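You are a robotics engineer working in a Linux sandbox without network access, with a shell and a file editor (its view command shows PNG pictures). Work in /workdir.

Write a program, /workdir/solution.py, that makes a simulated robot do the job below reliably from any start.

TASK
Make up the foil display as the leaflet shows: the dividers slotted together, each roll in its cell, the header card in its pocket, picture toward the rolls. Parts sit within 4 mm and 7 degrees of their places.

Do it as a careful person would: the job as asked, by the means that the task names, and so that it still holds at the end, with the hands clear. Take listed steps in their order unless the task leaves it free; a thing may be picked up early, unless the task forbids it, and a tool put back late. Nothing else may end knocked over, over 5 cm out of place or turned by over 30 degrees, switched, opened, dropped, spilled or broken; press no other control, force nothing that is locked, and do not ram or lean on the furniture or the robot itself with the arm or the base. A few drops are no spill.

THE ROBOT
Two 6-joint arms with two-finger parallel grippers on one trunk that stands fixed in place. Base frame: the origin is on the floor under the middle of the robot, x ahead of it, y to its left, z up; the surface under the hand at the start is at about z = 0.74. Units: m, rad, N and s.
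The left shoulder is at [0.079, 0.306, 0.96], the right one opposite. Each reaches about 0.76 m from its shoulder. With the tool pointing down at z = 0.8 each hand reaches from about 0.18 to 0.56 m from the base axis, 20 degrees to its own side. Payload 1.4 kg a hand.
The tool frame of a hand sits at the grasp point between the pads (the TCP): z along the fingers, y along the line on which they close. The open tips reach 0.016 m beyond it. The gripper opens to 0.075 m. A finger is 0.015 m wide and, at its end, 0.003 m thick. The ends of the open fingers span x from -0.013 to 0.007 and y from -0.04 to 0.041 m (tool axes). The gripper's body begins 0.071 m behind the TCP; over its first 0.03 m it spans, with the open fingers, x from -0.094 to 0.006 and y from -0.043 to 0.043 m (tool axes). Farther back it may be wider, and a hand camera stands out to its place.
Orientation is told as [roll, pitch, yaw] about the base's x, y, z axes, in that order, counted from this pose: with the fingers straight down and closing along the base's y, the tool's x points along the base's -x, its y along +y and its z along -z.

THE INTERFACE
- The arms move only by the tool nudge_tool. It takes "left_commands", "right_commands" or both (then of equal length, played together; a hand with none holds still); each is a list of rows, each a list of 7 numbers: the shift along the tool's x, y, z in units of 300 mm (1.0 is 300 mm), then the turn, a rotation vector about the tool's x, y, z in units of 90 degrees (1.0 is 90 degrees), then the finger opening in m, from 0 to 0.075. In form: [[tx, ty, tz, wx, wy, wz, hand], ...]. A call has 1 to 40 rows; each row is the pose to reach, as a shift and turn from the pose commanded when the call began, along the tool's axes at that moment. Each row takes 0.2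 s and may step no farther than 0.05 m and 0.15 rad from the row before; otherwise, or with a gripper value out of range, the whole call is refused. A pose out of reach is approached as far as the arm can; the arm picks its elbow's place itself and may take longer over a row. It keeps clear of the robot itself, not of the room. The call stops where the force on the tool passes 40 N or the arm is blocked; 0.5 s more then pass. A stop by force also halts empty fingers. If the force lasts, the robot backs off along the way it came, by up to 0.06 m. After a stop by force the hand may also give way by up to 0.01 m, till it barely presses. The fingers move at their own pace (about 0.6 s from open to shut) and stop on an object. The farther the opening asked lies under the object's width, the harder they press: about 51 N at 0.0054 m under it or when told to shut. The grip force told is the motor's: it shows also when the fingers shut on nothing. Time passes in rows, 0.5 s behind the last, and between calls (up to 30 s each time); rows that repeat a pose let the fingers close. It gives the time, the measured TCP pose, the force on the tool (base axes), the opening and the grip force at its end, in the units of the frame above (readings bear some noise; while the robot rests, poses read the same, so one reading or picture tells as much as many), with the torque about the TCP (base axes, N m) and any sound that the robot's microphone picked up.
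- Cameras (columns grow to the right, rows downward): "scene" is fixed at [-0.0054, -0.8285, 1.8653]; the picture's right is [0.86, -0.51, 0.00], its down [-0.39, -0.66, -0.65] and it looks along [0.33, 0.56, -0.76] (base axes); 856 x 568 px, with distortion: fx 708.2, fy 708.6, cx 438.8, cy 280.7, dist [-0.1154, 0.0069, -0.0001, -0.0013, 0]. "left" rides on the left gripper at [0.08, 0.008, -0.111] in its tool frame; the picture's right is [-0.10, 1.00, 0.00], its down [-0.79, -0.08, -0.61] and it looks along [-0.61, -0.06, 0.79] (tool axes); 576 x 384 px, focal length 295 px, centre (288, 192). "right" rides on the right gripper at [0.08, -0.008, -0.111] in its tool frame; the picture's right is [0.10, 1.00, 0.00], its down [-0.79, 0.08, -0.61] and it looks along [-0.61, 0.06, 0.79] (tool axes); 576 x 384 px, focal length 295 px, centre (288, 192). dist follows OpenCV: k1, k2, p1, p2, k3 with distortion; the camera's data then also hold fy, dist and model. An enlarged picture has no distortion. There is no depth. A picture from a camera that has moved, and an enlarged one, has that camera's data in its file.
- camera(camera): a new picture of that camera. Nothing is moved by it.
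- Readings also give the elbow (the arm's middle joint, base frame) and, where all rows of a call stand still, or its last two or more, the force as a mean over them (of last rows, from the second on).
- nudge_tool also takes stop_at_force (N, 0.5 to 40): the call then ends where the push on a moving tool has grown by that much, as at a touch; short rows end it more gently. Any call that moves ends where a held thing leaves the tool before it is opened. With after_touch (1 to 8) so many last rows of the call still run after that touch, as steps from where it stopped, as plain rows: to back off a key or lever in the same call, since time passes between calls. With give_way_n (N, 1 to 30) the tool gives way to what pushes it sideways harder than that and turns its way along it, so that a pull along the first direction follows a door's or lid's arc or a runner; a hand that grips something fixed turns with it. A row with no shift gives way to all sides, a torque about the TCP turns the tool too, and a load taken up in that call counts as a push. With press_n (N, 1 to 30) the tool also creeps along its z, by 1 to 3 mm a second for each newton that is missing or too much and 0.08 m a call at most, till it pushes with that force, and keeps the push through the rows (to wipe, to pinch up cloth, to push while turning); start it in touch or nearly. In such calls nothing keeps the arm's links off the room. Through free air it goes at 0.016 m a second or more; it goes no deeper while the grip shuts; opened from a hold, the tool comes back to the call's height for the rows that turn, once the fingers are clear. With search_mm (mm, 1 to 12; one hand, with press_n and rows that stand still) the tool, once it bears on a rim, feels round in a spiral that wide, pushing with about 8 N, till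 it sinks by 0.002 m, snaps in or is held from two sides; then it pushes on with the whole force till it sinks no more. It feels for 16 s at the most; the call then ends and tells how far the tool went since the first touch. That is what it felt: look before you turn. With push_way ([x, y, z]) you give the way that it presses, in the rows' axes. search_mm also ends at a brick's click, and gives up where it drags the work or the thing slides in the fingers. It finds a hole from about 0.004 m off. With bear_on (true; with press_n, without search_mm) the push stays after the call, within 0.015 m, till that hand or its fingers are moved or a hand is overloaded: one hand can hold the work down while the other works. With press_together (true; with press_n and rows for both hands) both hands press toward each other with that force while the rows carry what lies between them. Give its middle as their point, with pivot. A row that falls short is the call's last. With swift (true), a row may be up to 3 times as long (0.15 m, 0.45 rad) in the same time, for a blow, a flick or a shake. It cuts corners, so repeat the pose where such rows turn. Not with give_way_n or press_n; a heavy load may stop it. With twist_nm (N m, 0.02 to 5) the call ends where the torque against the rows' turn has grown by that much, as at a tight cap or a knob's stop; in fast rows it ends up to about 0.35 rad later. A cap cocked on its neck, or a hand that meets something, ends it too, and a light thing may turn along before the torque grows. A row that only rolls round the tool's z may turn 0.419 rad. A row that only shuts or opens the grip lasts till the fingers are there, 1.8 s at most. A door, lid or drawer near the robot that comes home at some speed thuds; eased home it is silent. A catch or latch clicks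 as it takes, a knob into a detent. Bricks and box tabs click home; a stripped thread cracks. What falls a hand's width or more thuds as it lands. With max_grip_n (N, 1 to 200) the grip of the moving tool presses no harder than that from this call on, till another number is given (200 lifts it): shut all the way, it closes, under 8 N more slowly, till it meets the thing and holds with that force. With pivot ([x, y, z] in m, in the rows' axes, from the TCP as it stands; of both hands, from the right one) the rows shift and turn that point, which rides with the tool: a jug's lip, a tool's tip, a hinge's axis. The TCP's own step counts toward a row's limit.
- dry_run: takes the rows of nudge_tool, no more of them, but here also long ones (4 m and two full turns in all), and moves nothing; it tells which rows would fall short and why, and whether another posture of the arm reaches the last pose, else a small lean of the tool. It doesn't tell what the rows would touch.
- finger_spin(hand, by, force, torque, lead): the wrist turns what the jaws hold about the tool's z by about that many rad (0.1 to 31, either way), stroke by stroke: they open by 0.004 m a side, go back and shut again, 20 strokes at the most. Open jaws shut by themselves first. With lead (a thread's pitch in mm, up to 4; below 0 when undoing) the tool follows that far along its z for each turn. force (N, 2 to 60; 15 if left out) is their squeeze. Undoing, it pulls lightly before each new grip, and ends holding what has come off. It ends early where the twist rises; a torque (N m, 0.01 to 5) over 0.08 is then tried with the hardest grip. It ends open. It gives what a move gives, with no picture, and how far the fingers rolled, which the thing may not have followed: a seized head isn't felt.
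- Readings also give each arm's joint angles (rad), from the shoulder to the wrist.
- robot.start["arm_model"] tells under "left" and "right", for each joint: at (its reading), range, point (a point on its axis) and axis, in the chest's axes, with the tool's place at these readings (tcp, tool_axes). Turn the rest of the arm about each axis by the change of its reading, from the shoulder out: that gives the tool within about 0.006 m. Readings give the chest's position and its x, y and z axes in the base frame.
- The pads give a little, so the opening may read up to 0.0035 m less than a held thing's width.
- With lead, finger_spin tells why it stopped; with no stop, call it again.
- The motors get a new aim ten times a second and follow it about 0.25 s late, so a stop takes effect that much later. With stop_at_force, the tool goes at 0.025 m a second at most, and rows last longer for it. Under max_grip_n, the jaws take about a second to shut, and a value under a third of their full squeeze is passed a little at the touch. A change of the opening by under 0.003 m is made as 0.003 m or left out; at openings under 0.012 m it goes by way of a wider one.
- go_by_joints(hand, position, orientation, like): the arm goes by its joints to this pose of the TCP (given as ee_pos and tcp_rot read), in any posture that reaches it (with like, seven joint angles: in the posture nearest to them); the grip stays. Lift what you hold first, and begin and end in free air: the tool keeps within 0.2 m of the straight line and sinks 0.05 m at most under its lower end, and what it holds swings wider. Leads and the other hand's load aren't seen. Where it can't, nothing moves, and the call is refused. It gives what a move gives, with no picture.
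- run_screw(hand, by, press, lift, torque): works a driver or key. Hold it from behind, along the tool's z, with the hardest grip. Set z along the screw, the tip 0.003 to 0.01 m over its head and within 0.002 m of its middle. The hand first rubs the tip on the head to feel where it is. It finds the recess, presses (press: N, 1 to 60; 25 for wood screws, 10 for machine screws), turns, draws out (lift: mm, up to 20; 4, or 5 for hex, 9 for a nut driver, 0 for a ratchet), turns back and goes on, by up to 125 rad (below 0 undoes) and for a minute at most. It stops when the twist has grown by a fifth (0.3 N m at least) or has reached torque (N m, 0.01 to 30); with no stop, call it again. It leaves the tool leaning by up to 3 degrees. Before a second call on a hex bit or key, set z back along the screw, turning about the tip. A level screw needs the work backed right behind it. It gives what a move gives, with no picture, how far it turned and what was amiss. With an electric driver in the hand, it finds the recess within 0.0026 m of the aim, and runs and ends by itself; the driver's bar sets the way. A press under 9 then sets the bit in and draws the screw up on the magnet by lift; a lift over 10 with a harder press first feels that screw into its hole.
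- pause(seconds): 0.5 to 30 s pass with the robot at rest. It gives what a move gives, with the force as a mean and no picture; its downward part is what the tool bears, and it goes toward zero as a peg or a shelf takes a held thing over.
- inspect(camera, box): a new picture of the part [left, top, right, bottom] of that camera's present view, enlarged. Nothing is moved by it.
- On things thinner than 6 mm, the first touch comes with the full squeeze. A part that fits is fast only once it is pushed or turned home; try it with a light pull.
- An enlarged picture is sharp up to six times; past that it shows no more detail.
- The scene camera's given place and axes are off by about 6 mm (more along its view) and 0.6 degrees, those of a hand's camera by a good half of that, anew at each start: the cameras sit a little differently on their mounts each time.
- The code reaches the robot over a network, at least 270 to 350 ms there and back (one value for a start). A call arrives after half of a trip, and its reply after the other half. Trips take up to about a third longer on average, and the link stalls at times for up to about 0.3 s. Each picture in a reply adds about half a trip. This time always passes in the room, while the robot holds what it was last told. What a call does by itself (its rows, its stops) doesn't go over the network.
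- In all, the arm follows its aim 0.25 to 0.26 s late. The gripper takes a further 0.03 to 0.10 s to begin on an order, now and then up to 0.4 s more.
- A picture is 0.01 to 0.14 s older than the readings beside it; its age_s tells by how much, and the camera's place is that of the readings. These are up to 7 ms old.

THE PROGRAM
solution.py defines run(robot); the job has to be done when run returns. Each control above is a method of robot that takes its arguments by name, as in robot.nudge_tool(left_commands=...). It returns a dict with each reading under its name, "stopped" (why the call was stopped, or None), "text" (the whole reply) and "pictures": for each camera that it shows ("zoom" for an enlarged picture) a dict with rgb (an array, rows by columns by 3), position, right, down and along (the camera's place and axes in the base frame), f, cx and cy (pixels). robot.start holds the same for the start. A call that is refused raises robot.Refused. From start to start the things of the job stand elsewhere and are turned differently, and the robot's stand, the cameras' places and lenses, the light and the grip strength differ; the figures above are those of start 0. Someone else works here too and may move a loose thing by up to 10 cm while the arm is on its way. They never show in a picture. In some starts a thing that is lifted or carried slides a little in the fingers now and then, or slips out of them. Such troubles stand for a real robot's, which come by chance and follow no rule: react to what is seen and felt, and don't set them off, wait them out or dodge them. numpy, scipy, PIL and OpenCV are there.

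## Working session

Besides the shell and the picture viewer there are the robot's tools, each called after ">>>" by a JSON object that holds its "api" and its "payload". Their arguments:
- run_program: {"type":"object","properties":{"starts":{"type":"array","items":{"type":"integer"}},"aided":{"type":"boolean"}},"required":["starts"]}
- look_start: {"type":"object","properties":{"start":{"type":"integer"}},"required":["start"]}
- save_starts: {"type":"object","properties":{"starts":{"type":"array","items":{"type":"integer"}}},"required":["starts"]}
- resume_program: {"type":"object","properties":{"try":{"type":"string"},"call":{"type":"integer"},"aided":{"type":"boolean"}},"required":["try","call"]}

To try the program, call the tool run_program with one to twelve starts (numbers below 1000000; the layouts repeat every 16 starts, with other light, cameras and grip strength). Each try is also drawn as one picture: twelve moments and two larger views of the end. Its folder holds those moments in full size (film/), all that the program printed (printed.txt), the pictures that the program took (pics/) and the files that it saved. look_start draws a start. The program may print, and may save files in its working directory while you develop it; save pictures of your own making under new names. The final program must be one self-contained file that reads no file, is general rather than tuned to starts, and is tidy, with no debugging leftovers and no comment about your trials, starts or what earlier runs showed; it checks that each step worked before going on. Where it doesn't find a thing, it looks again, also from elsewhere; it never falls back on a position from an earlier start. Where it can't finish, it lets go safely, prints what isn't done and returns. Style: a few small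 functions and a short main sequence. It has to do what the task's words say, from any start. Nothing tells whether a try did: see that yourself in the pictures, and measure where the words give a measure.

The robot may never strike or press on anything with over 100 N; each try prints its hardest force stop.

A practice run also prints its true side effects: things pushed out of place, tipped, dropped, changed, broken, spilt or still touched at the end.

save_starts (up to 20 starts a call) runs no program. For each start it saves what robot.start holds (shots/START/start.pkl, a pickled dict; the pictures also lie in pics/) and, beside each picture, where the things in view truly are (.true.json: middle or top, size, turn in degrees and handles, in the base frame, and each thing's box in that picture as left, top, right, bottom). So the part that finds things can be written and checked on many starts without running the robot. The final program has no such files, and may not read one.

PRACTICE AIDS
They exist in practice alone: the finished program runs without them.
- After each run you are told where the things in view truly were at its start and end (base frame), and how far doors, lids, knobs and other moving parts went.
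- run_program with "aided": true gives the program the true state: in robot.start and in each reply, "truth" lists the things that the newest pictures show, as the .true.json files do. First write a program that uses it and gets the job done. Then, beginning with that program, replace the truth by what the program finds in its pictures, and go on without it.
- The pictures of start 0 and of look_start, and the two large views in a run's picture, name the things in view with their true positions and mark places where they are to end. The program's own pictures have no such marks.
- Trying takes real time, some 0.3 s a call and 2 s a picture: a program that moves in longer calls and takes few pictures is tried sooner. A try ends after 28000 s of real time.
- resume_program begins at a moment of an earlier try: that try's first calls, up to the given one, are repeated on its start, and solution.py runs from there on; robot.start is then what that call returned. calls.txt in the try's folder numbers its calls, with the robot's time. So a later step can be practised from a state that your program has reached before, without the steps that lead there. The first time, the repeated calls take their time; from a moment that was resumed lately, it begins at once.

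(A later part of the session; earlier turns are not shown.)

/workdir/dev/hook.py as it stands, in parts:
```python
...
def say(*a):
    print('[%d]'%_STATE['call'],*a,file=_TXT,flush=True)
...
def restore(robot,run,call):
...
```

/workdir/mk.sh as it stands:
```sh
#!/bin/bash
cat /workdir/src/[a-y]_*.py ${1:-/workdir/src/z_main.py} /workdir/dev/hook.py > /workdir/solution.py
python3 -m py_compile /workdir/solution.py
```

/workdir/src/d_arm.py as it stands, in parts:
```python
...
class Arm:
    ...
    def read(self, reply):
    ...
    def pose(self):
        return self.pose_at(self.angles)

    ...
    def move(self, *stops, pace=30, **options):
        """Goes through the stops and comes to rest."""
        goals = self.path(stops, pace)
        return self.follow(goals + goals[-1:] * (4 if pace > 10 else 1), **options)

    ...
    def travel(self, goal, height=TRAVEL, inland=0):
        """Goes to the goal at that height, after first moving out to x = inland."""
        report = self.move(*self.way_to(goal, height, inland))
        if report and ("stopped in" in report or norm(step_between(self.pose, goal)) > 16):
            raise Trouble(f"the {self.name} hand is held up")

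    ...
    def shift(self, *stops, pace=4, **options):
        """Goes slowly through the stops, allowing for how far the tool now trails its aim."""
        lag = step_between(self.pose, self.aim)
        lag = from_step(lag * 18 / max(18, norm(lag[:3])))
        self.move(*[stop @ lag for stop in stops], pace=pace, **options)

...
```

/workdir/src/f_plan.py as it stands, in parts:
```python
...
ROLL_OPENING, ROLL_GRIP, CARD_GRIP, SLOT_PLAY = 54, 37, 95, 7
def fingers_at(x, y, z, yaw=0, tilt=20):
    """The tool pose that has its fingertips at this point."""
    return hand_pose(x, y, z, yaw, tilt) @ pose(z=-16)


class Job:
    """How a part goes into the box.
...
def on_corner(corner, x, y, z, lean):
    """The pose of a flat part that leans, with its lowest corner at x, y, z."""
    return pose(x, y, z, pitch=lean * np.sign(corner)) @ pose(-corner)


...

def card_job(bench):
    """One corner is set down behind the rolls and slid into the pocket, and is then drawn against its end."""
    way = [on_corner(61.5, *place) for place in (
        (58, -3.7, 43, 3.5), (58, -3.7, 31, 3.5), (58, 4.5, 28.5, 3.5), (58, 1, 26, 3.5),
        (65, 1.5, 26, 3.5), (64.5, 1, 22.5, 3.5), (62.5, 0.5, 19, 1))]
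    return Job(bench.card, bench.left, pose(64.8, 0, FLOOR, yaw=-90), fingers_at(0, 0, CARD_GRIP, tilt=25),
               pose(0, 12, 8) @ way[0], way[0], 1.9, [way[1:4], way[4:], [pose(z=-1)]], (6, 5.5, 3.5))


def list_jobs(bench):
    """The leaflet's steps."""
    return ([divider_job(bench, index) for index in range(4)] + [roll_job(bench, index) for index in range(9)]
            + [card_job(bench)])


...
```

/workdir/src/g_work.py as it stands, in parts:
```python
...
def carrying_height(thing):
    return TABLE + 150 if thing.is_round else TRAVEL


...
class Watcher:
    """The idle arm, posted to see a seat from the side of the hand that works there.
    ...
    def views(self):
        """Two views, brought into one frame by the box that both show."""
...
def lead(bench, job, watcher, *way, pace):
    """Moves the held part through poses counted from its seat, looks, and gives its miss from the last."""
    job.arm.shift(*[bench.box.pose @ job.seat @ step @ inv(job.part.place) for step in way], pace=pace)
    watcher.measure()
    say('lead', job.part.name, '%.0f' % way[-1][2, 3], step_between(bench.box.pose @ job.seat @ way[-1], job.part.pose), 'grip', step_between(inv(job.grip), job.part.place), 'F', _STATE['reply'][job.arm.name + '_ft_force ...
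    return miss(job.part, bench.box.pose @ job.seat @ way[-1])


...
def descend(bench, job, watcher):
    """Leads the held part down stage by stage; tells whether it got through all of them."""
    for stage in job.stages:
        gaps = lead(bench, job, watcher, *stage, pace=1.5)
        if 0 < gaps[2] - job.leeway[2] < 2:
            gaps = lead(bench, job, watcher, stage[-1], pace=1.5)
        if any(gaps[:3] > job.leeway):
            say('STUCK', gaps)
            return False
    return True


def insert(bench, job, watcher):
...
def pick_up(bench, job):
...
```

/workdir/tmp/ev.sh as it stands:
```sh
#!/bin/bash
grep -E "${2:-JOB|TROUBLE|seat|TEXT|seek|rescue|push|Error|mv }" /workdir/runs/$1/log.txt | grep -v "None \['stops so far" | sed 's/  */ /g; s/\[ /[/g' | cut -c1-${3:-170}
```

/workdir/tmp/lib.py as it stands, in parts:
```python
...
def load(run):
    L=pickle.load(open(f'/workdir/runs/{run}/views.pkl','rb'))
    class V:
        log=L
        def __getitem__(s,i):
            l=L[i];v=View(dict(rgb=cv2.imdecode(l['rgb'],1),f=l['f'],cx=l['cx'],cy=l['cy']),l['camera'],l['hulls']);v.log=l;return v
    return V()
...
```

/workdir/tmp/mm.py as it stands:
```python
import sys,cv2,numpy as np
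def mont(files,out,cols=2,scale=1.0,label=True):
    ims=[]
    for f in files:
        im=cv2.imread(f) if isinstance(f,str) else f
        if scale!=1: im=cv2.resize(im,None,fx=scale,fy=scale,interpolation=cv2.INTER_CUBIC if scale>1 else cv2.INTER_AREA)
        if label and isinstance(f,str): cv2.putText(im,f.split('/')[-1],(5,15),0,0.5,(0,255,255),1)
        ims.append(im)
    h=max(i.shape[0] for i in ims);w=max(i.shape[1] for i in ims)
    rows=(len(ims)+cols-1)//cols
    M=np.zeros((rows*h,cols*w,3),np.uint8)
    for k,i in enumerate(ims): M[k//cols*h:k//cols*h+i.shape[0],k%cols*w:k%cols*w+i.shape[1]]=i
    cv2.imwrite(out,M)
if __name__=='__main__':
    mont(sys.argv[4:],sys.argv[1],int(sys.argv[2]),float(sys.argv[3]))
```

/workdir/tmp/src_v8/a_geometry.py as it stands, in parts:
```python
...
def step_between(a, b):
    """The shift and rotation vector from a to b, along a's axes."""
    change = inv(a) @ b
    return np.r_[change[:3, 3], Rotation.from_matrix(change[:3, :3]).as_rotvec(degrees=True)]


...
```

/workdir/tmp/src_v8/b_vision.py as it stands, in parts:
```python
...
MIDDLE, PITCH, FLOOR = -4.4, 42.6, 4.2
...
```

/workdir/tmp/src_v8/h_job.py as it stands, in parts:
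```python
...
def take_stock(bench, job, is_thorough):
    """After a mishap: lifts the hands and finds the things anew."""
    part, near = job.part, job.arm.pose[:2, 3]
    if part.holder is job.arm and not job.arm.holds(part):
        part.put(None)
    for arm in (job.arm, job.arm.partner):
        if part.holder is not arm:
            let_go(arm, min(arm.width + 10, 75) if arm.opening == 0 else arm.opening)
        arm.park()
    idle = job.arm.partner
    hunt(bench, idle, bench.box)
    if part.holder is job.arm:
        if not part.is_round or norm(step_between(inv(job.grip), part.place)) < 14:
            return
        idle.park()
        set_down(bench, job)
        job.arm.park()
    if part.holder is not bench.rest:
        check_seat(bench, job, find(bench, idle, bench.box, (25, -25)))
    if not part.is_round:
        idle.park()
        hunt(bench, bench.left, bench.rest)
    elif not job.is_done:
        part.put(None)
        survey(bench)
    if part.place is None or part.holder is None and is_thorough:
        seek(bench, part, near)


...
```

```bash
cd /workdir/tmp; cat z.py | head -40; python3 - <<'E'
import pickle,numpy as np
V=pickle.load(open('/workdir/runs/051_start78/views.pkl','rb'))
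for i in range(305,326):
    T={t['name']:t for t in V[i]['truth']}
    b=[t for n,t in T.items() if 'box' in n];c=[t for n,t in T.items() if 'card' in n]
    if b and c:
        b,c=b[0],c[0];a=np.radians(b['yaw']+90);d=1e3*(np.array(c['centre'])-b['centre'])
        print(i,V[i]['call'],np.round([d[0]*np.cos(a)+d[1]*np.sin(a),-d[0]*np.sin(a)+d[1]*np.cos(a),d[2]],1),c['yaw']-b['yaw'],c.get('tilt'),b['centre'],b['yaw'])
print(V[315]['truth'][0])
E
```

```text
# z.py RUN cols size view[:fit] ... : crops round the fitted body, with (o) or without overlay
from lib import *
V=load(sys.argv[1]);ims=[];S=int(sys.argv[3])
for a in sys.argv[4:]:
    raw=a.endswith('r');i,k=(a.rstrip('r').split(':')+['-1'])[:2]
    vs,g,guess,doubt,o,w,q=fitargs(V,int(i),int(k))
    for v in vs:
        px=v.pixels(apply(inv(v.camera)@w@g[0][1],g[0][0].corners));c=px.mean(0);h=max(np.ptp(px,axis=0).max()*.62,40);s=S/2/h
        im=draw(v,g,w,o,s) if not raw else cv2.resize(np.uint8(255*(v.rgb[:,:,::-1]/255)**.8),None,fx=s,fy=s,interpolation=cv2.INTER_CUBIC)
        im=cv2.getRectSubPix(im,(S,S),tuple(map(float,c*s)));cv2.putText(im,'%s %.2f'%(a,q),(4,16),0,.55,(0,255,255),1);ims.append(im)
mont(ims,'a.png',int(sys.argv[2]))
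305 796 [ 65.   -2.1 106. ] 0.0 2 [0.382, 0.12, 0.762] -89.0
306 799 [ 65.   -2.1 107. ] 0.0 2 [0.382, 0.12, 0.762] -89.0
307 801 [ 72.   -3.3 111. ] 0.0 4 [0.382, 0.12, 0.762] -89.0
308 804 [ 72.   -3.3 111. ] 0.0 4 [0.382, 0.12, 0.762] -89.0
309 806 [ 60.  -1. 103.] 1.0 5 [0.382, 0.12, 0.762] -89.0
310 809 [ 60.  -1. 103.] 1.0 5 [0.382, 0.12, 0.762] -89.0
311 811 [ 61.   -3.1 105. ] 1.0 4 [0.382, 0.12, 0.762] -89.0
312 814 [ 61.   -3.1 105. ] 1.0 4 [0.382, 0.12, 0.762] -89.0
313 816 [ 60.  -3. 105.] 0.0 4 [0.382, 0.12, 0.762] -89.0
314 819 [ 60.  -3. 104.] 0.0 4 [0.382, 0.12, 0.762] -89.0
315 821 [61.   0.9 89. ] 0.0 1 [0.382, 0.12, 0.762] -89.0
316 824 [60.  2. 89.] 1.0 0 [0.383, 0.12, 0.762] -90.0
317 826 [62.  1. 90.] 0.0 1 [0.383, 0.119, 0.762] -90.0
318 829 [63.  0. 90.] 0.0 1 [0.383, 0.119, 0.762] -90.0
319 832 [ 69.  -1. 108.] 1.0 4 [0.383, 0.119, 0.762] -90.0
320 835 [ 70.  -1. 108.] 1.0 4 [0.383, 0.119, 0.762] -90.0
321 837 [ 60.  -2. 102.] 1.0 4 [0.383, 0.119, 0.762] -90.0
322 840 [ 60.  -3. 103.] 1.0 4 [0.383, 0.119, 0.762] -90.0
323 842 [62. -2. 92.] 1.0 3 [0.383, 0.119, 0.762] -90.0
324 845 [62. -1. 92.] 1.0 3 [0.383, 0.119, 0.762] -90.0
325 849 [ 76.  -5. 117.] 1.0 4 [0.383, 0.119, 0.762] -90.0
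{'name': 'display box', 'centre': [0.382, 0.12, 0.762], 'size': [0.133, 0.142, 0.044], 'yaw': -89.0, 'tilt': 0, 'foot_top_z': [0.74, 0.784]}
```

```bash
cd /workdir; for r in runs/04[3457]_start* runs/051*; do awk -v r=$(basename $r) '/JOB header/{f=1} f&&/lead header card 30/{s=$0; sub(/.*card 30/,"",s); gsub(/ +/," ",s); gsub(/\[ /,"[",s); n++; if(n<=3) print r, s} f&&/STUCK/{m++; if (m<3) print r, "   STUCK"}' $r/log.txt; done | cut -c1-130
```

```text
043_start31  [1.1 -1.2 2.3 -0.2 -0.2 0.2] grip [1.5 0.2 -0.7 0.2 -0.6 -0.2] F -0.6
043_start33  [2.9 -1.5 1.9 -0.5 -0.4 0. ] grip [-14.5 -0. -4. 0.2 0.9 -0.1] F 0.1
043_start38  [1.6 -0.5 1. -0.2 0.1 -0.2] grip [-1.2 -1.6 4. -0.5 0.6 -0.4] F 0.4
043_start42  [1. -5.1 11.4 -0.9 -0.8 -1.2] grip [-3.5 -0.8 2.7 0.5 0.4 -1.6] F 3.8
043_start42    STUCK
043_start42  [2.2 -1.5 3.7 -0.2 -0.8 -0.1] grip [-4.6 -1. -0.5 0.6 0.5 0. ] F 0.9
043_start42  [3.8 -0.4 2.1 -0.3 -0.9 -0.1] grip [-3.8 -1.2 0.3 0.4 0.3 0. ] F -1.1
043_start42    STUCK
044_start30  [1.8 -1.3 -0.1 -0.3 -0.2 0.3] grip [3.8 -5.9 -1.1 -0.1 -0.5 -0.1] F 0.4
044_start35  [1.8 -1.2 -0.4 -0.4 0. 0.1] grip [0.2 0.6 6. 0.5 0.2 -0.3] F 1.1
044_start37  [1.1 -4. 5.2 -1.1 -0.7 -0.4] grip [-3.9 -2.4 3.5 -0.1 0.4 -0.6] F 1.1
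044_start37    STUCK
044_start37  [0. -1.4 0.5 -0.3 0.2 0.1] grip [-3.7 -1.1 2. 0.4 0.5 -0.3] F 0.2
044_start39  [0.4 -1.3 -0.7 -0.5 0.1 0.2] grip [-0.9 0.9 1.8 -0.4 0.3 -0.4] F 0.4
044_start42  [1.9 -1.9 3.2 -0.5 -0.2 0.2] grip [-5.2 -1.5 0.8 0.6 0.8 -0.3] F -0.5
044_start57  [1.5 -1.1 1.4 -0.6 -0.1 0.3] grip [-1. 2.1 7.6 -0. 0.3 -0.7] F 0.1
045_start48  [1.6 -1.8 3.2 -0.2 -0.5 0.2] grip [-1.5 -1.7 3.6 0.2 -0.3 -0.5] F 0.4
045_start48  [2.9 -1.5 1.7 -0.2 -0.5 0. ] grip [-1.5 -2.4 4. 0.1 -0.2 -0.6] F 0.4
045_start49  [0.6 -1. -0.5 -0.1 -0. 0.4] grip [-7. -2.4 -11.9 0.2 -0.9 -0.1] F 0.5
045_start50  [2. -0.8 0.3 0.1 -0. 0.1] grip [-2.4 0.5 -0.9 -0. 0.4 -0.4] F -0.6
045_start52  [1.3 -0.8 0.5 -0.2 -0.1 -0.3] grip [-1.6 -0.3 7.3 0.3 0.7 -0.2] F 1.1
045_start55  [3.5 -1.3 -1.4 -0.1 -0.2 0.1] grip [-1.7 0.2 0. 0.5 1. -0.6] F 0.0
045_start56  [0.1 -2. 0.8 -0.9 -0.5 0. ] grip [-0.1 0.1 -2.1 -0.5 0.2 -0.5] F 1.3
045_start60  [3.5 -2.3 5.5 -0.6 -0.6 0.2] grip [-3. 1.3 6. 0.4 0.2 -0.2] F 6.8
045_start60    STUCK
045_start60  [2. -1. -1.9 -0. -0.2 0.2] grip [-3.2 0.7 4.2 0.5 -0. 0. ] F 0.5
045_start61  [3. -1.9 1.7 -0.4 -0.5 0.1] grip [-1.9 -1. 3.1 0.2 0.8 0. ] F -1.1
045_start63  [2.2 -1.6 2.5 -0.2 -0.4 0.2] grip [-0.7 0.3 4.8 0.1 -0.3 -0.4] F 0.8
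047_start48  [2.6 -1.8 4.3 -0.3 -0.4 0.1] grip [-1.2 -0.1 3.9 0.3 -0.4 -0.6] F 0.9
047_start48  [1.7 -1.9 -0.6 -0.1 -0.2 0. ] grip [-0.9 -1.8 4.1 0.2 -0.3 -0.7] F 0.8
047_start59  [0.4 -1.7 0.7 -0.4 0. 0.1] grip [-4.6 -1.9 -0.4 0.2 0.9 -0.4] F 1.8
047_start66  [2.4 -3.9 4.5 -1.2 -1.6 0.8] grip [-2.9 -1. 4.1 -0.3 -0. 0.2] F 6.0
047_start66    STUCK
047_start66  [1.5 -1.1 -0.4 -0.5 -0.2 0.4] grip [-4. -0.7 1.8 0.1 0.4 0.6] F 0.8
047_start73  [0.8 -0.9 -0.8 -0. 0.3 0.2] grip [-5.8 -0.8 4.8 -0.3 0.5 0. ] F 2.2
051_start54  [2.9 -1.3 4.5 -0.5 -1.2 0.3] grip [-1.8 2.2 5.5 -0.2 0.7 0. ] F -0.1
051_start54    STUCK
051_start54  [2. -3.5 5.3 -0.9 -1.2 0.1] grip [-0.8 0.4 5.7 -0.8 -0.2 0.1] F 6.3
051_start54    STUCK
051_start54  [1.3 -0.7 1.1 -0.1 0.1 0. ] grip [-0.9 0.3 4. -0.5 0. 0.3] F -1.1
051_start57  [1.4 -1.8 0.1 -0.1 -0.2 0.1] grip [-0.7 0.3 6.6 -0.4 -0.2 -0.5] F 0.4
051_start62  [-3.1 -5.7 8.4 -0.7 -1.1 -0.2] grip [8.6 -5.2 2. -0.4 -2.6 0.2] F 13.1
051_start62    STUCK
051_start62  [-0.3 -1.3 -1.1 -0.1 0.3 0.2] grip [10. -4.8 -0.2 -0.3 -2.9 0.4] F -0.6
051_start70  [2. -1.3 -1.2 -0.4 -0.4 -0.1] grip [-2.1 1.1 3.4 -0.2 0.6 -0.6] F -0.4
051_start73  [1.8 -1.4 -0.6 -0.4 0. 0.2] grip [-2.1 -0.4 -3.5 -0.3 -1.5 -0.1] F -0.6
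051_start78  [-1. -5.1 2.6 -0.5 -2.2 -0.2] grip [6.9 -5.4 -3. -0.6 -5.6 0.3] F 7.1
051_start78  [0.5 -3.7 2.1 -1.2 -2.6 -0.7] grip [10.1 -7.7 -2.7 -1.2 -7.6 0.1] F 7.5
051_start78    STUCK
051_start78  [0.6 -3.6 6.5 -0.3 -1.5 0.1] grip [16.6 -7.2 -1.7 -0.6 -11.3 0.5] F 4.0
051_start78    STUCK
```

```bash
cd /workdir; for r in runs/047_start{48,59,66,73} runs/051*; do awk -v r=$(basename $r) '/JOB header/{f=1} f&&/fit box/{for(i=1;i<=NF;i++) if($i=="q") {s=s" "$(i+1); n++}} n>13{exit} END{print r,s}' $r/log.txt; done; cd tmp; cat lib.py | head -40; python3 z.py 051_start78 4 400 313:0 314:0 315:0 316:0 313:0r 314:0r 315:0r 316:0r
```

```text
047_start48  0.59 0.68 0.69 0.59 0.61 0.66 0.66 0.62 0.61 0.67 0.67 0.62 0.61 0.68
047_start59  0.67 0.60 0.60 0.66 0.67 0.61 0.59 0.68 0.67 0.61 0.61 0.67 0.68 0.60
047_start66  0.72 0.66 0.65 0.74 0.73 0.65 0.65 0.73 0.74 0.66 0.66 0.71 0.70 0.64
047_start73  0.68 0.61 0.62 0.69 0.69 0.61 0.60 0.68 0.69 0.61 0.61 0.70 0.69 0.62
051_start54  0.69 0.63 0.58 0.70 0.72 0.63 0.63 0.70 0.71 0.61 0.64 0.71 0.69 0.61
051_start57  0.64 0.54 0.56 0.63 0.64 0.55 0.55 0.64 0.65 0.57 0.56 0.64 0.63 0.55
051_start62  0.75 0.77 0.77 0.75 0.76 0.76 0.78 0.76 0.76 0.79 0.77 0.77 0.76 0.78
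051_start70  0.71 0.67 0.68 0.71 0.71 0.68 0.67 0.72 0.71 0.68 0.68 0.71 0.71 0.68
051_start73  0.73 0.59 0.58 0.71 0.71 0.59 0.59 0.70 0.72 0.58 0.58 0.70 0.70 0.59
051_start78  0.57 0.58 0.58 0.58 0.57 0.55 0.51 0.58 0.58 0.55 0.55 0.53 0.52 0.52
import sys,glob,pickle,time
sys.path[:0]=['/workdir/tmp']
for f in sorted(glob.glob('/workdir/src/[a-y]_*.py')): exec(compile(open(f).read(),f,'exec'))
from mm import mont
np.set_printoptions(precision=2,suppress=True,linewidth=170)
def draw(view,group,where,others=(),scale=1.5,im=None):
    if im is None:
        im=cv2.resize(np.uint8(255*(view.rgb[:,:,::-1]/255*(.6+.4*view.free[...,None]))**.8),None,fx=scale,fy=scale,interpolation=cv2.INTER_CUBIC)
    P,uv,n,dc,sure=visible_edges(view,group,where,list(others))
    if len(P):
        off,ok=match_edges(view,uv,n,dc,3)
        for p,o,k,u in zip(uv,off,ok,sure):
            cv2.circle(im,tuple(np.int32(((p+.5)*scale-.5)*16)),16,(0,255,0) if k and abs(o)<1.2 else (255,0,255) if u else (255,150,0),-1,cv2.LINE_AA,4)
    return im
def true_pose(t): return pose(t['centre'][0]*1e3,t['centre'][1]*1e3,TABLE,t['yaw']+90)
def load(run):
    L=pickle.load(open(f'/workdir/runs/{run}/views.pkl','rb'))
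    class V:
        log=L
        def __getitem__(s,i):
            l=L[i];v=View(dict(rgb=cv2.imdecode(l['rgb'],1),f=l['f'],cx=l['cx'],cy=l['cy']),l['camera'],l['hulls']);v.log=l;return v
    return V()
BODY={b.name:b for b in [make_box(),make_rest(),make_card()]+[make_divider(f'divider {i+1}',i<2) for i in range(4)]+[make_roll(c) for c in COLOURS]}
def fitargs(V,i,k=-1):
    f=V.log[i]['fits'][k];vs=[]
    for j,c in f['views']:
        v=V[j];v.camera=c;vs.append(v)
    return vs,[(BODY[n],p) for n,p in f['group']],f['guess'],f['doubt'],[(BODY[n],p) for n,p in f['others']],f['where'],f['q']
def show(V,i,k=-1,scale=1.3):
    vs,g,guess,doubt,o,w,q=fitargs(V,i,k);ims=[]
    for v in vs:
        im=draw(v,g,w,o,scale);cv2.putText(im,'%d %s %.2f'%(i,g[0][0].name,q),(4,16),0,.55,(0,255,255),1);ims.append(im)
    return ims
```

View /workdir/tmp/a.png

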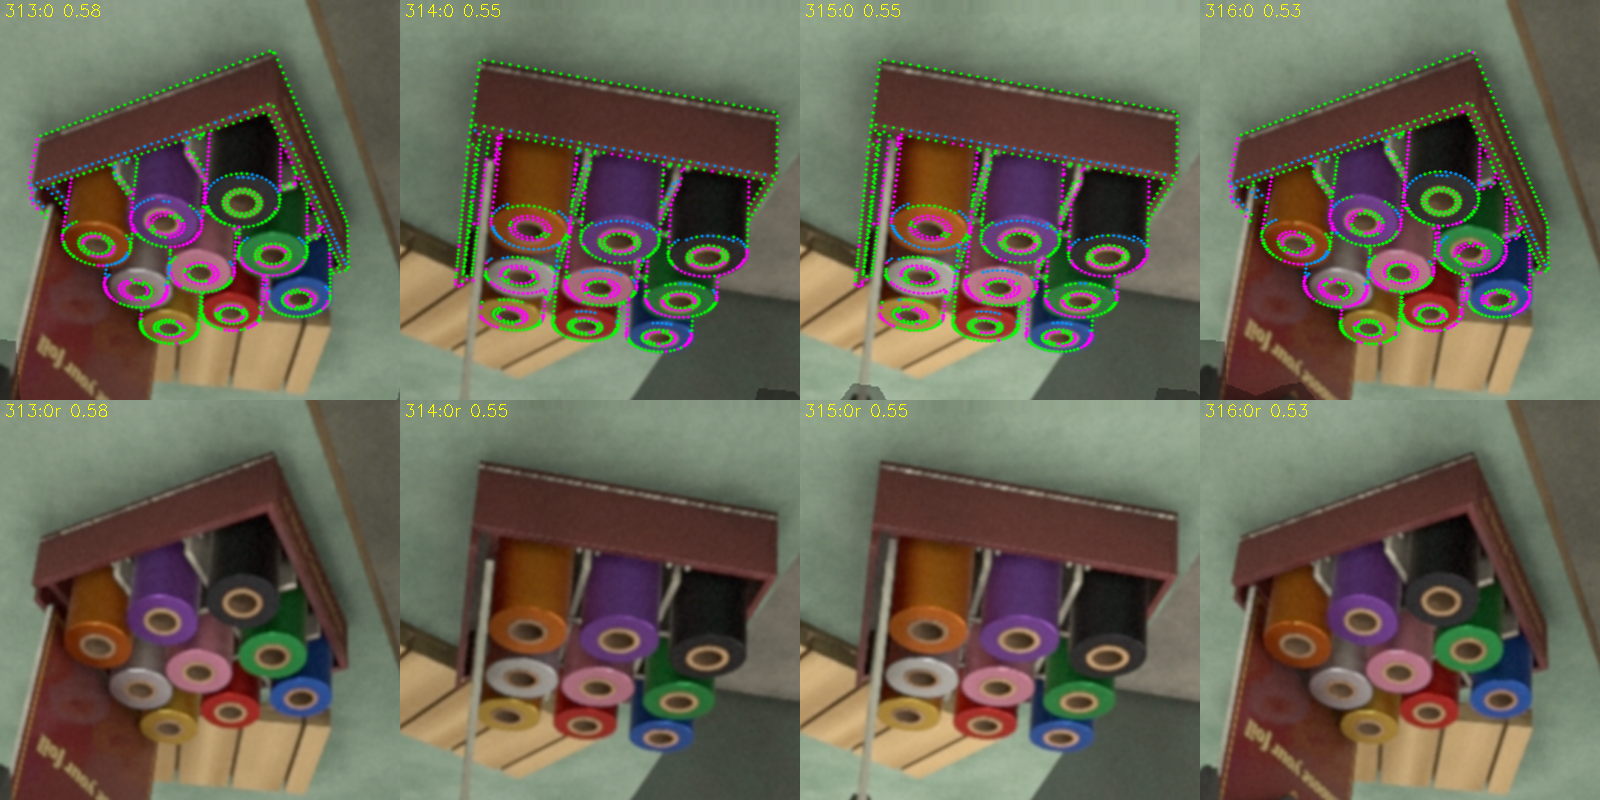

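```bash
cd /workdir; python3 - <<'E'
p='src/f_plan.py';s=open(p).read()
a=s.index('def card_job');b=s.index('def list_jobs')
s=s[:a]+'''def card_job(bench):
    """One corner is led to the pocket's tall back wall and down it, and is then drawn against the pocket's end."""
    way = [on_corner(61.5, *place) for place in (
        (58, -3.7, 43, 3.5), (58, -3.7, 33, 3.5), (58, 3.5, 32.5, 3.5), (58, 4.5, 30, 3.5), (58, 2, 26, 3.5),
        (65, 1.5, 26, 3.5), (64.5, 1, 22.5, 3.5), (62.5, 0.5, 19, 1))]
    stages = [way[1:3], way[3:5], way[5:], [pose(z=-1)]]
    return Job(bench.card, bench.left, pose(64.8, 0, FLOOR, yaw=-90), fingers_at(0, 0, CARD_GRIP, tilt=25),
               pose(0, 12, 8) @ way[0], way[0], 1.9, stages, (6, 5.5, 3.5))


'''+s[b:]
open(p,'w').write(s)
p='src/g_work.py';s=open(p).read()
s=s.replace('''        gaps = lead(bench, job, watcher, *stage, pace=1.5)
        if 0 < gaps[2] - job.leeway[2] < 2:
            gaps = lead(bench, job, watcher, stage[-1], pace=1.5)
        if any(gaps[:3] > job.leeway):
            say('STUCK', gaps)
''','''        excess = lead(bench, job, watcher, *stage, pace=1.5)[:3] - job.leeway
        if max(excess) > 0 and all(excess < (2, 5, 2)):
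            excess = lead(bench, job, watcher, stage[-1], pace=1.5)[:3] - job.leeway
        if max(excess) > 0:
            say('STUCK', excess)
''')
open(p,'w').write(s)
p='src/h_job.py';s=open(p).read()
s=s.replace('''        if not part.is_round or norm(step_between(inv(job.grip), part.place)) < 14:
            return
''','''        if not part.is_round or norm(step_between(inv(job.grip), part.place)) < 14:
            job.grip = inv(part.place)
            return
''')
open(p,'w').write(s)
E
cat dev/x20.py; cat dev/x10.py; for r in 051_start78 051_start62 051_start54 047_start66; do grep "JOB header\|grasped header" runs/$r/log.txt; done
```

```text
def run(robot):
    b = Bench(robot); a = b.right
    def home(tag):
        a.move(hand_pose(330, -250, 1000, 0, 15)); a.move(hand_pose(330, -250, 950, 0, 15), pace=5)
        print(tag, 'miss', step_between(a.aim, a.pose))
    def raw(goals):
        r = robot.nudge_tool(**a.rows(goals)); a.read(r)
        print([l for l in r['text'].split('\n') if 'reach' in l or 'stop' in l or 'command' in l], r['stopped'])
    home('start')
    # far out of reach
    s = a.aim; goals = [pose(40 * k) @ s for k in range(1, 9)]
    print(robot.dry_run(**a.rows(goals))['text'])
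    raw(goals); print('reading', a.reading[:3, 3], 'rows', [g[0, 3].round() for g in goals])
    a.command = a.reading; home('after reach, command=reading')
    for k in range(2):
        r = robot.go_by_joints(hand='right', position=(a.reading[:3, 3] / 1000).tolist(), orientation=Rotation.from_matrix((a.reading @ inv(DOWN))[:3, :3]).as_euler('xyz').tolist())
        before = a.reading; a.read(r); print([l for l in r['text'].split('\n') if not l.startswith(('left', 'right_', 'chest'))], 'moved', step_between(before, a.reading))
        a.command = before; home('after go_by_joints')
        s = a.aim; goals = [pose(-40 * k, 25 * k) @ s for k in range(1, 9)]
        print(robot.dry_run(**a.rows(goals))['text'])
        raw(goals); print('reading', a.reading[:3, 3], 'rows', [g[:2, 3].round() for g in goals])
        a.command = a.reading
        if k == 1: home('after body, command=reading')
def run(robot):
    import re
    b=Bench(robot);b.left.park();b.right.park();a=b.right;rng=np.random.default_rng(0);out=[]
    while len(out)<420:
        y=rng.uniform(-480,130);z=rng.choice([rng.uniform(770,860),rng.uniform(860,1040)]);t=rng.uniform(0,55);turn=rng.uniform(-90,90)
        yaw=a.azimuth([330,y])+turn
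        G=[hand_pose(x,y,z,yaw,t) for x in np.arange(400,60,-9.)]
        G=[g for g in itertools.takewhile(lambda g:a.reaches(g,505),G)]
        if len(G)<12: continue
        rows=[hand_pose(400,-300,1000,0,20),pose(z=max(0,960-z))@G[0]]+G
        try: txt=robot.r.dry_run(**a.rows(rows))['text']
        except Exception as e: txt=str(e)
        out.append((np.array([a.command_for(g) for g in rows]),txt))
    pickle.dump(out,open('probe.pkl','wb'))
    for o in out[:4]: print(o[1][:300])
[770] JOB header card
[777] grasped header card w 2.4 [-0.8  0.1 -1.2  0.2  0.2  0.3]
[634] JOB header card
[641] grasped header card w 2.2 [ 1.8 -0.9 -1.1 -0.1  0.5  0.1]
[664] JOB header card
[672] grasped header card w 2.3 [ 1.4 -0.7  1.8  0.3 -0.1 -0. ]
[565] JOB header card
[572] grasped header card w 2.4 [ 0.1 -0.7 -0.2 -0.3  0.   0.1]
```

```bash
cd /workdir; cat > dev/x24.py <<'E'

def run(robot):
    run,call=open('/workdir/tmp/resume.txt').read().split()
    b,J=restore(robot,run,int(call));job=J[-1];arm=job.arm
    pick_up(b,job);w=Watcher(b,job)
    arm.travel(b.box.pose@job.seat@pose(z=15)@job.entry@job.grip,carrying_height(job.part))
    for k in range(4):
        say('ROUND',k)
        try: insert(b,job,w)
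        except Trouble as t: say('TROUBLE',t);break
        arm.shift(pose(z=45)@arm.pose,pace=3)
        arm.move(b.box.pose@job.seat@pose(z=15)@job.entry@inv(job.part.place),pace=6)
E
./mk.sh dev/x24.py; echo 051_start78 770 > tmp/resume.txt
```

```text
(no output)
```

>>> {"api": "resume_program", "payload": {"try": "051_start78", "call": 770, "aided": true}}

```text
start 78: the program ran to its end; ended at 2129 s after 215 calls; force stops 0; side effects: display header is still touched; picture: runs/052_start78/film.png
truly, at the start (base frame, m): display box middle [0.578, 0.012, 0.762], turned -117.0 degrees; slotted divider middle [0.418, 0.285, 0.766], turned -119.0 degrees; slotted divider middle [0.458, 0.263, 0.766], turned -119.0 degrees; slotted divider middle [0.497, 0.241, 0.766], turned -119.0 degrees; slotted divider middle [0.536, 0.22, 0.766], turned -119.0 degrees; header card middle [0.574, 0.199, 0.821], turned -119.0 degrees; gold foil roll middle [0.532, -0.343, 0.772], turned -117.0 degrees; silver foil roll middle [0.367, -0.155, 0.772], turned -114.0 degrees; orange foil roll middle [0.705, -0.119, 0.772], turned -86.0 degrees; red foil roll middle [0.365, -0.244, 0.772], turned -95.0 degrees; pink foil roll middle [0.645, -0.141, 0.772], turned -74.0 degrees; purple foil roll middle [0.609, -0.244, 0.772], turned -91.0 degrees; blue foil roll middle [0.47, -0.252, 0.772], turned -62.0 degrees; green foil roll middle [0.672, -0.286, 0.772], turned -96.0 degrees; black foil roll middle [0.518, -0.175, 0.772], turned -105.0 degrees; slotted rest middle [0.497, 0.241, 0.749], turned -119.0 degrees
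truly, at the end (base frame, m): display box middle [0.385, 0.12, 0.762], turned -88.0 degrees; slotted divider middle [0.402, 0.121, 0.764], turned 92.0 degrees; slotted divider middle [0.359, 0.12, 0.764], turned 92.0 degrees; slotted divider middle [0.382, 0.099, 0.764], turned 2.0 degrees; slotted divider middle [0.38, 0.142, 0.764], turned 2.0 degrees; header card middle [0.458, 0.117, 0.889], turned -88.0 degrees; gold foil roll middle [0.423, 0.165, 0.776], turned -64.0 degrees; silver foil roll middle [0.422, 0.123, 0.776], turned -98.0 degrees; orange foil roll middle [0.426, 0.081, 0.776], turned -60.0 degrees; red foil roll middle [0.38, 0.162, 0.776], turned -54.0 degrees; pink foil roll middle [0.383, 0.12, 0.776], turned -29.0 degrees; purple foil roll middle [0.384, 0.076, 0.776], turned -52.0 degrees; blue foil roll middle [0.336, 0.162, 0.776], turned -27.0 degrees; green foil roll middle [0.339, 0.121, 0.776], turned -68.0 degrees; black foil roll middle [0.34, 0.077, 0.776], turned -77.0 degrees; slotted rest middle [0.466, 0.259, 0.749], turned -119.0 degrees
```

```bash
cd /workdir; r=$(ls runs | tail -1); tmp/ev.sh $r "ROUND|lead|STUCK|TROUBLE|TEXT|Error|post" 130
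```

```text
[784] post header ca [432.1 -136. 996.8] dist 468 turn 15 [7, 18, 4, 40]
[792] post header ca [264.3 -83.6 1030.4] dist 468 turn 45 [-31, -35, -22, 23, 22, 30, 23, 36]
[796] ROUND 0
[801] lead header card 55 [1.9 -7.7 4.3 -0.9 -2.4 -0.1] grip [1.8 -6.3 4.3 -0.8 -2.2 0.2] F -0.4
[806] lead header card 55 [0. 3.3 3.8 1.3 0.1 -0.6] grip [1.4 -4.1 4.7 0.2 -1.9 -0.6] F -0.3
[811] lead header card 55 [-1.7 -2.1 -1.4 -0.5 0.5 0.9] grip [1.5 -6. 5.2 -0.7 -2.1 0.5] F -0.3
[816] lead header card 55 [0.7 2.1 0.7 1.2 -0.4 -0.4] grip [1.6 -4.3 5.9 0.4 -2.5 -0.7] F 0.5
[821] lead header card 47 [-2.1 -0.5 0.1 -0.9 0.3 0.3] grip [1.2 -6.1 6. -0.6 -2.1 0.2] F 0.3
[826] lead header card 47 [0.6 -0.3 0.5 -0.3 -0.1 0.1] grip [1.1 -5.9 6.4 -0.7 -2.1 0.2] F -1.0
[831] lead header card 36 [4.6 -3.2 0.5 0. -0.8 0. ] grip [2.1 -6.4 6.4 -0.9 -2.5 0.2] F 0.3
[836] lead header card 30 [3. -1.4 2.8 -0.3 -3.1 0. ] grip [8.2 -6.1 6.7 -0.8 -5.9 -0.1] F 4.3
[836] STUCK [-3. -4. 2.6]
[842] lead header card 55 [-1.5 -0.9 -2.7 0.5 -0.1 -0.5] grip [10.3 -4.5 5.5 0.3 -6.8 -0.7] F -0.6
[847] lead header card 47 [-2.5 -1. 0.6 -1. 0.7 1.1] grip [9.2 -5.9 5.8 -0.6 -6.5 0.3] F 0.0
[852] lead header card 47 [-0.2 -0.3 -0. 0.4 -0.4 0.7] grip [9.3 -5.9 5.7 -0.4 -6.7 0.1] F -0.2
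[857] lead header card 36 [4.5 -3. 1.2 -0.3 -0.4 -0.2] grip [10.5 -6.6 5.7 -0.7 -6.9 0.1] F 0.4
[862] lead header card 30 [-0.5 -1.5 -1.7 -0.4 0.1 -0.1] grip [9.6 -6.9 5.5 -0.8 -6.8 0.2] F 0.1
[867] lead header card 20 [-2. -0.6 -0.9 -0.1 0.4 0.1] grip [10.2 -7.7 5.6 -1.1 -7.1 0.4] F -0.2
[872] lead header card -1 [-0.8 0. 2.1 0.1 0.1 -0.1] grip [10. -8. 5.6 -0.9 -6.9 0.1] F -1.4
[874] ROUND 1
[879] lead header card 55 [-1.1 -1. -2.5 0.3 0.4 -1.1] grip [12. -4.9 4.3 0.4 -7.1 -1. ] F -1.0
[884] lead header card 47 [-4.3 2.8 -0.4 0.4 1.2 -0.3] grip [9.8 -4.4 4.1 0.5 -6.3 -1.3] F 0.2
[889] lead header card 47 [-0. 0.8 0.6 0.5 0.3 0.2] grip [10. -4.3 4.4 0.8 -6.2 -1. ] F 0.7
[894] lead header card 36 [3. -5.4 2.1 -1.7 -1.1 1.9] grip [10.2 -6.9 4.5 -1.1 -7.2 0.2] F -0.8
[899] lead header card 36 [-0.6 -2.4 -3.2 -0.6 -0.4 -0.6] grip [10.4 -6. 4.5 -0.4 -7.2 -0.9] F -0.6
[904] lead header card 30 [-1.3 -1.1 0.7 -0.3 0.6 -0.3] grip [9.5 -7.5 4.5 -0.7 -6.7 -0.4] F 0.2
[909] lead header card 20 [-0.9 -1. 0.6 0.3 0.5 0.4] grip [10.3 -8.7 4.6 -1.1 -7.1 -0.3] F -0.8
[914] lead header card -1 [-0. 0.5 3.2 0.5 -0. -0.2] grip [10. -7.9 4.5 -0.6 -7.2 -0.5] F 2.2
[916] ROUND 2
[921] lead header card 55 [-1.1 -2. -0.9 -0.6 0.6 0.6] grip [11.2 -7.1 3. -0.4 -7.1 -0.1] F 0.9
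[926] lead header card 47 [-0.3 0.7 -0.3 0.3 0.2 -0.3] grip [11.6 -7.1 2.8 -0.4 -7.3 -0.4] F 0.0
[931] lead header card 36 [0.7 -3.5 -0.3 -0.5 0.2 0.2] grip [11. -7.9 2.6 -0.9 -7.2 -0.2] F 0.1
[936] lead header card 30 [-0.7 -1.9 -2.2 -0.4 0.3 0.2] grip [10.9 -8.4 2.7 -0.8 -7.2 -0.3] F -0.2
[941] lead header card 20 [-2.7 -0.1 -0.2 0.2 0.7 -0.2] grip [10.4 -8.9 2.6 -1. -6.9 -0.6] F -1.3
[946] lead header card -1 [-1. 0.6 1.9 0.5 0.6 -0.4] grip [9.5 -8.8 2.5 -0.6 -6.5 -0.8] F -0.1
[948] ROUND 3
[953] lead header card 55 [0.6 -1.8 -0.1 -0.7 0. 0.6] grip [11.1 -8.1 2.5 -0.6 -6.9 -0.3] F 0.6
[958] lead header card 47 [-3. -0.1 -1.8 0. 0.6 0.1] grip [10.1 -6.8 2.3 0.1 -6.7 -0.1] F -1.0
[963] lead header card 47 [0.2 0.5 0.5 0.1 -0.2 -0.3] grip [11.5 -8. 3. -0.6 -7.1 -0.6] F 0.5
[968] lead header card 36 [2.5 -1.2 1.8 0.7 0.3 -0.8] grip [10.6 -7.1 2.7 0.1 -6.6 -1.1] F 0.2
[973] lead header card 30 [0.4 -2.8 -0.5 -1.2 -0.5 0.9] grip [10.5 -9.1 2.8 -0.9 -7.1 -0.2] F 0.1
[978] lead header card 20 [-2.4 -0.3 -2.1 0.4 0.9 0.4] grip [10.9 -9.3 2.8 -0.6 -7.1 -0.3] F -0.3
[983] lead header card -1 [-1.2 1.9 2.7 0.6 0.3 -0.3] grip [10.3 -7.7 2.7 0.1 -6.7 -0.9] F -0.3
```

```bash
cd /workdir; sed -i 's/(58, -3.7, 43, 3.5), (58, -3.7, 33, 3.5), (58, 3.5, 32.5, 3.5), (58, 4.5, 30, 3.5), (58, 2, 26, 3.5),/(55, -3.7, 43, 3.5), (54, -3.7, 33, 3.5), (54, 3.5, 32.5, 3.5), (56, 4.5, 30, 3.5), (57, 2, 26, 3.5),/' src/f_plan.py; ./mk.sh dev/x24.py
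```

```text
(no output)
```

>>> {"api": "resume_program", "payload": {"try": "051_start78", "call": 770, "aided": true}}

```text
start 78: the program ran to its end; ended at 2053 s after 194 calls; force stops 0; side effects: display header is still touched; picture: runs/053_start78/film.png
truly, at the start (base frame, m): display box middle [0.578, 0.012, 0.762], turned -117.0 degrees; slotted divider middle [0.418, 0.285, 0.766], turned -119.0 degrees; slotted divider middle [0.458, 0.263, 0.766], turned -119.0 degrees; slotted divider middle [0.497, 0.241, 0.766], turned -119.0 degrees; slotted divider middle [0.536, 0.22, 0.766], turned -119.0 degrees; header card middle [0.574, 0.199, 0.821], turned -119.0 degrees; gold foil roll middle [0.532, -0.343, 0.772], turned -117.0 degrees; silver foil roll middle [0.367, -0.155, 0.772], turned -114.0 degrees; orange foil roll middle [0.705, -0.119, 0.772], turned -86.0 degrees; red foil roll middle [0.365, -0.244, 0.772], turned -95.0 degrees; pink foil roll middle [0.645, -0.141, 0.772], turned -74.0 degrees; purple foil roll middle [0.609, -0.244, 0.772], turned -91.0 degrees; blue foil roll middle [0.47, -0.252, 0.772], turned -62.0 degrees; green foil roll middle [0.672, -0.286, 0.772], turned -96.0 degrees; black foil roll middle [0.518, -0.175, 0.772], turned -105.0 degrees; slotted rest middle [0.497, 0.241, 0.749], turned -119.0 degrees
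truly, at the end (base frame, m): display box middle [0.387, 0.119, 0.762], turned -88.0 degrees; slotted divider middle [0.404, 0.12, 0.764], turned 92.0 degrees; slotted divider middle [0.361, 0.119, 0.764], turned 92.0 degrees; slotted divider middle [0.383, 0.099, 0.764], turned 2.0 degrees; slotted divider middle [0.382, 0.141, 0.764], turned 3.0 degrees; header card middle [0.461, 0.119, 0.89], turned -88.0 degrees; gold foil roll middle [0.425, 0.164, 0.776], turned -63.0 degrees; silver foil roll middle [0.424, 0.123, 0.776], turned -98.0 degrees; orange foil roll middle [0.428, 0.08, 0.776], turned -59.0 degrees; red foil roll middle [0.382, 0.161, 0.776], turned -54.0 degrees; pink foil roll middle [0.385, 0.119, 0.776], turned -29.0 degrees; purple foil roll middle [0.386, 0.075, 0.776], turned -51.0 degrees; blue foil roll middle [0.337, 0.161, 0.776], turned -26.0 degrees; green foil roll middle [0.341, 0.12, 0.776], turned -67.0 degrees; black foil roll middle [0.342, 0.076, 0.776], turned -77.0 degrees; slotted rest middle [0.464, 0.261, 0.749], turned -118.0 degrees
```

```bash
cd /workdir; r=$(ls runs | tail -1); tmp/ev.sh $r "ROUND|lead.* (36|30|20|-1) |STUCK|TROUBLE|TEXT|Error|post" 130; echo 051_start62 634 > tmp/resume.txt
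```

```text
[784] post header ca [432.1 -136. 996.8] dist 468 turn 15 [7, 18, 4, 40]
[792] post header ca [264.3 -83.6 1030.4] dist 468 turn 45 [-31, -35, -22, 23, 22, 30, 23, 36]
[796] ROUND 0
[816] lead header card 36 [1.8 -3.1 3.5 -0.3 0.1 -0.2] grip [1.9 -7.1 1.6 -1. -2. 0. ] F 0.4
[821] lead header card 36 [0.1 -2.1 1.8 -0.5 -0.2 -0.6] grip [2. -6.1 2.1 -0.6 -1.9 -0.8] F -0.4
[826] lead header card 30 [-3.7 -1.8 -2.3 -0.9 0. -0. ] grip [3.7 -8.5 2.3 -1.3 -2.4 -0.4] F -0.2
[831] lead header card 20 [-0.9 -0.2 -1.3 0.2 0.6 -0. ] grip [3.9 -9. 2.4 -1.1 -2.2 -1. ] F -0.6
[836] lead header card -1 [-1.1 0.5 2.3 0.5 0.9 -0.2] grip [0.7 -8. 2.3 -0.9 -1.3 -0.9] F 0.3
[838] ROUND 1
[858] lead header card 36 [2.2 -3.4 2.2 -0.4 -0.2 0.1] grip [2.1 -8.7 2.8 -1.3 -1.9 -0. ] F -0.1
[863] lead header card 30 [-2.4 -1.1 -0.6 -0.1 0.3 0. ] grip [0.6 -7.5 2.3 -0.6 -1.8 -0.2] F -0.3
[868] lead header card 20 [-1.5 -1.3 -2.6 -0.7 0.3 0.6] grip [2.3 -9.8 2.5 -1.4 -2.3 -0.3] F -1.5
[873] lead header card -1 [0.1 0.5 2.7 0.9 0.1 -0.2] grip [1.9 -8.7 2.5 -0.6 -2.1 -0.8] F 0.8
[875] ROUND 2
[890] lead header card 36 [1.6 -1.6 -0.4 1. 0.3 -0.5] grip [1.5 -6.9 1.1 0.2 -1.5 -1.3] F 0.2
[895] lead header card 30 [-1. -2.8 0.2 -1.3 0. 0.7] grip [1.7 -9.6 1.3 -1.1 -1.9 -0.4] F 0.8
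[900] lead header card 20 [-2.6 1.7 -2.2 1. 0.8 -0.6] grip [1.5 -7.4 1.1 0.1 -1.8 -1.2] F -0.7
[905] lead header card -1 [0.9 -1. 3.9 -0.7 -0.3 0.7] grip [2. -9.9 1.3 -0.9 -1.9 -0.3] F 0.4
[910] lead header card -1 [0.3 0.8 -0.2 0.5 -0.2 0.4] grip [1.5 -8.2 1.1 -0.1 -1.5 -0.2] F 2.3
[912] ROUND 3
[937] lead header card 36 [0.2 -6.9 -0.1 -0.9 0.3 0.1] grip [1.6 -9.8 2.1 -1.1 -2. -0.6] F 3.1
[942] lead header card 36 [2.6 -3.8 -2.4 -1. -0.5 0.2] grip [3.3 -11. 0.8 -1.5 -2.5 -0.5] F 0.7
[947] lead header card 30 [-1.7 -2.2 -1.4 -1.1 -0.3 -0.1] grip [3.2 -11.8 1. -1.7 -2.6 -0.9] F -0.2
[952] lead header card 20 [-2. 0.6 -1.4 1.4 0.9 -0.1] grip [4.8 -12.1 1.1 -0.8 -2.7 -1.2] F -1.1
[957] lead header card -1 [-1.9 1.3 3.3 0.5 1. 0. ] grip [1.4 -11. 0.9 -0.7 -1.8 -0.9] F 0.7
[962] lead header card -1 [-0.6 1.4 0.4 0.3 0.2 -0. ] grip [1.4 -10.5 0.9 -0.5 -1.6 -1. ] F 1.9
```

>>> {"api": "resume_program", "payload": {"try": "051_start62", "call": 634, "aided": true}}

```text
start 62: the program ran to its end; ended at 1587 s after 215 calls; force stops 0; side effects: display header is still touched; picture: runs/054_start62/film.png
truly, at the start (base frame, m): display box middle [0.578, 0.012, 0.762], turned -117.0 degrees; slotted divider middle [0.418, 0.285, 0.766], turned -119.0 degrees; slotted divider middle [0.458, 0.263, 0.766], turned -119.0 degrees; slotted divider middle [0.497, 0.241, 0.766], turned -119.0 degrees; slotted divider middle [0.536, 0.22, 0.766], turned -119.0 degrees; header card middle [0.574, 0.199, 0.821], turned -119.0 degrees; gold foil roll middle [0.532, -0.343, 0.772], turned -117.0 degrees; silver foil roll middle [0.367, -0.155, 0.772], turned -114.0 degrees; orange foil roll middle [0.705, -0.119, 0.772], turned -86.0 degrees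; red foil roll middle [0.365, -0.244, 0.772], turned -95.0 degrees; pink foil roll middle [0.645, -0.141, 0.772], turned -74.0 degrees; purple foil roll middle [0.609, -0.244, 0.772], turned -91.0 degrees; blue foil roll middle [0.47, -0.252, 0.772], turned -62.0 degrees; green foil roll middle [0.672, -0.286, 0.772], turned -96.0 degrees; black foil roll middle [0.518, -0.175, 0.772], turned -105.0 degrees; small letter t block middle [0.42, 0.54, 0.752], turned -98.0 degrees
truly, at the end (base frame, m): display box middle [0.39, 0.111, 0.762], turned -92.0 degrees; slotted divider middle [0.407, 0.111, 0.764], turned 87.0 degrees; slotted divider middle [0.364, 0.113, 0.764], turned 88.0 degrees; slotted divider middle [0.384, 0.091, 0.764], turned -2.0 degrees; slotted divider middle [0.386, 0.132, 0.764], turned -3.0 degrees; header card middle [0.463, 0.107, 0.889], turned -93.0 degrees; gold foil roll middle [0.43, 0.152, 0.776], turned -66.0 degrees; silver foil roll middle [0.428, 0.111, 0.776], turned -99.0 degrees; orange foil roll middle [0.426, 0.066, 0.776], turned -60.0 degrees; red foil roll middle [0.387, 0.154, 0.776], turned -64.0 degrees; pink foil roll middle [0.386, 0.111, 0.776], turned -31.0 degrees; purple foil roll middle [0.384, 0.068, 0.776], turned -54.0 degrees; blue foil roll middle [0.345, 0.157, 0.776], turned -28.0 degrees; green foil roll middle [0.341, 0.114, 0.776], turned -62.0 degrees; black foil roll middle [0.34, 0.071, 0.776], turned -77.0 degrees; slotted rest middle [0.466, 0.261, 0.749], turned -119.0 degrees
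```

```bash
cd /workdir; r=$(ls runs | tail -1); tmp/ev.sh $r "ROUND|lead.* (36|30|20|-1) |STUCK|TROUBLE|TEXT|Error|post" 130; echo 051_start54 664 > tmp/resume.txt
```

```text
[649] post header ca [456.3 -127.2 956.5] dist 428 turn 23 [5, 19, -38, 36, 40]
[657] post header ca [258.9 -86.3 1028.9] dist 468 turn 45 [-33, -33, -36, -30, 5, 17, 10, 27]
[661] ROUND 0
[686] lead header card 36 [3.2 -2.9 2.6 -0.5 -0.2 -0.2] grip [5.2 -5.5 1.9 -0.4 -0.8 0.3] F -0.5
[691] lead header card 30 [-1.1 -1.6 -0.1 -0.5 -0.1 -0. ] grip [4.4 -5.4 1.9 -0.4 -0.8 0.6] F -0.3
[696] lead header card 20 [-1.7 -0. -2.4 0.1 0.8 -0.1] grip [4.9 -6.1 1.9 -0.3 -0.7 0.2] F -0.1
[701] lead header card -1 [-0.5 0.5 1.4 0.2 0.1 -0.1] grip [5.1 -5.8 1.9 -0.3 -0.7 0.3] F -0.3
[703] ROUND 1
[723] lead header card 36 [1.3 -3. 4.3 -0.2 0.1 0.1] grip [5.1 -5.7 1.5 -0.3 -0.5 0.3] F -0.9
[728] lead header card 36 [0.4 -3.2 0.7 -1. -0.3 0.2] grip [5.3 -6.3 1.6 -0.6 -0.9 0.1] F -0.5
[733] lead header card 30 [-3. -1.7 -2.8 -0.5 0.2 0.3] grip [5.6 -7. 1.6 -0.6 -0.7 0.3] F 0.5
[738] lead header card 20 [-0.6 0. -0.2 0.1 0.9 -0. ] grip [6. -7.6 1.6 -0.6 -0.6 0. ] F -0.8
[743] lead header card -1 [0.4 0.4 0.6 0.4 -0.1 0.1] grip [4.9 -7.1 1.6 -0.6 -0.6 0.3] F 0.1
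[745] ROUND 2
[785] lead header card 36 [1.5 -2.9 2.2 -0.5 -0.2 0.1] grip [5.2 -6.8 1.2 -0.5 -0.7 0.3] F -1.2
[790] lead header card 30 [-2.3 -1.5 -1.3 -0.5 0.1 -0. ] grip [5.2 -7.2 1.3 -0.4 -0.7 0.2] F 0.5
[795] lead header card 20 [-2. -0.3 -1.8 0.4 0.9 0.3] grip [5.2 -7.3 1.3 -0.4 -0.7 0.2] F 0.2
[800] lead header card -1 [-0.2 0.4 2.4 0.1 0.3 0. ] grip [4.8 -7.1 1.2 -0.4 -0.7 0.2] F 0.2
[802] ROUND 3
[832] lead header card 36 [3.6 -2.9 -0.3 -0.4 -0.4 -0.1] grip [5. -6.5 1.3 -0.2 -0.7 0.2] F -0.5
[837] lead header card 30 [-0.2 -2.1 -1.9 -0.7 -0.3 0.1] grip [4.4 -6.5 1.3 -0.2 -0.7 0.2] F -0.6
[842] lead header card 20 [-2.2 -0.5 -0.4 0.1 1. 0.6] grip [4.7 -7. 1.3 -0.3 -0.7 0.2] F -1.4
[847] lead header card -1 [-0. -0. 0.8 0.1 -0. 0.2] grip [5.5 -6.6 1.3 -0.2 -0.8 0.3] F 0.1
```

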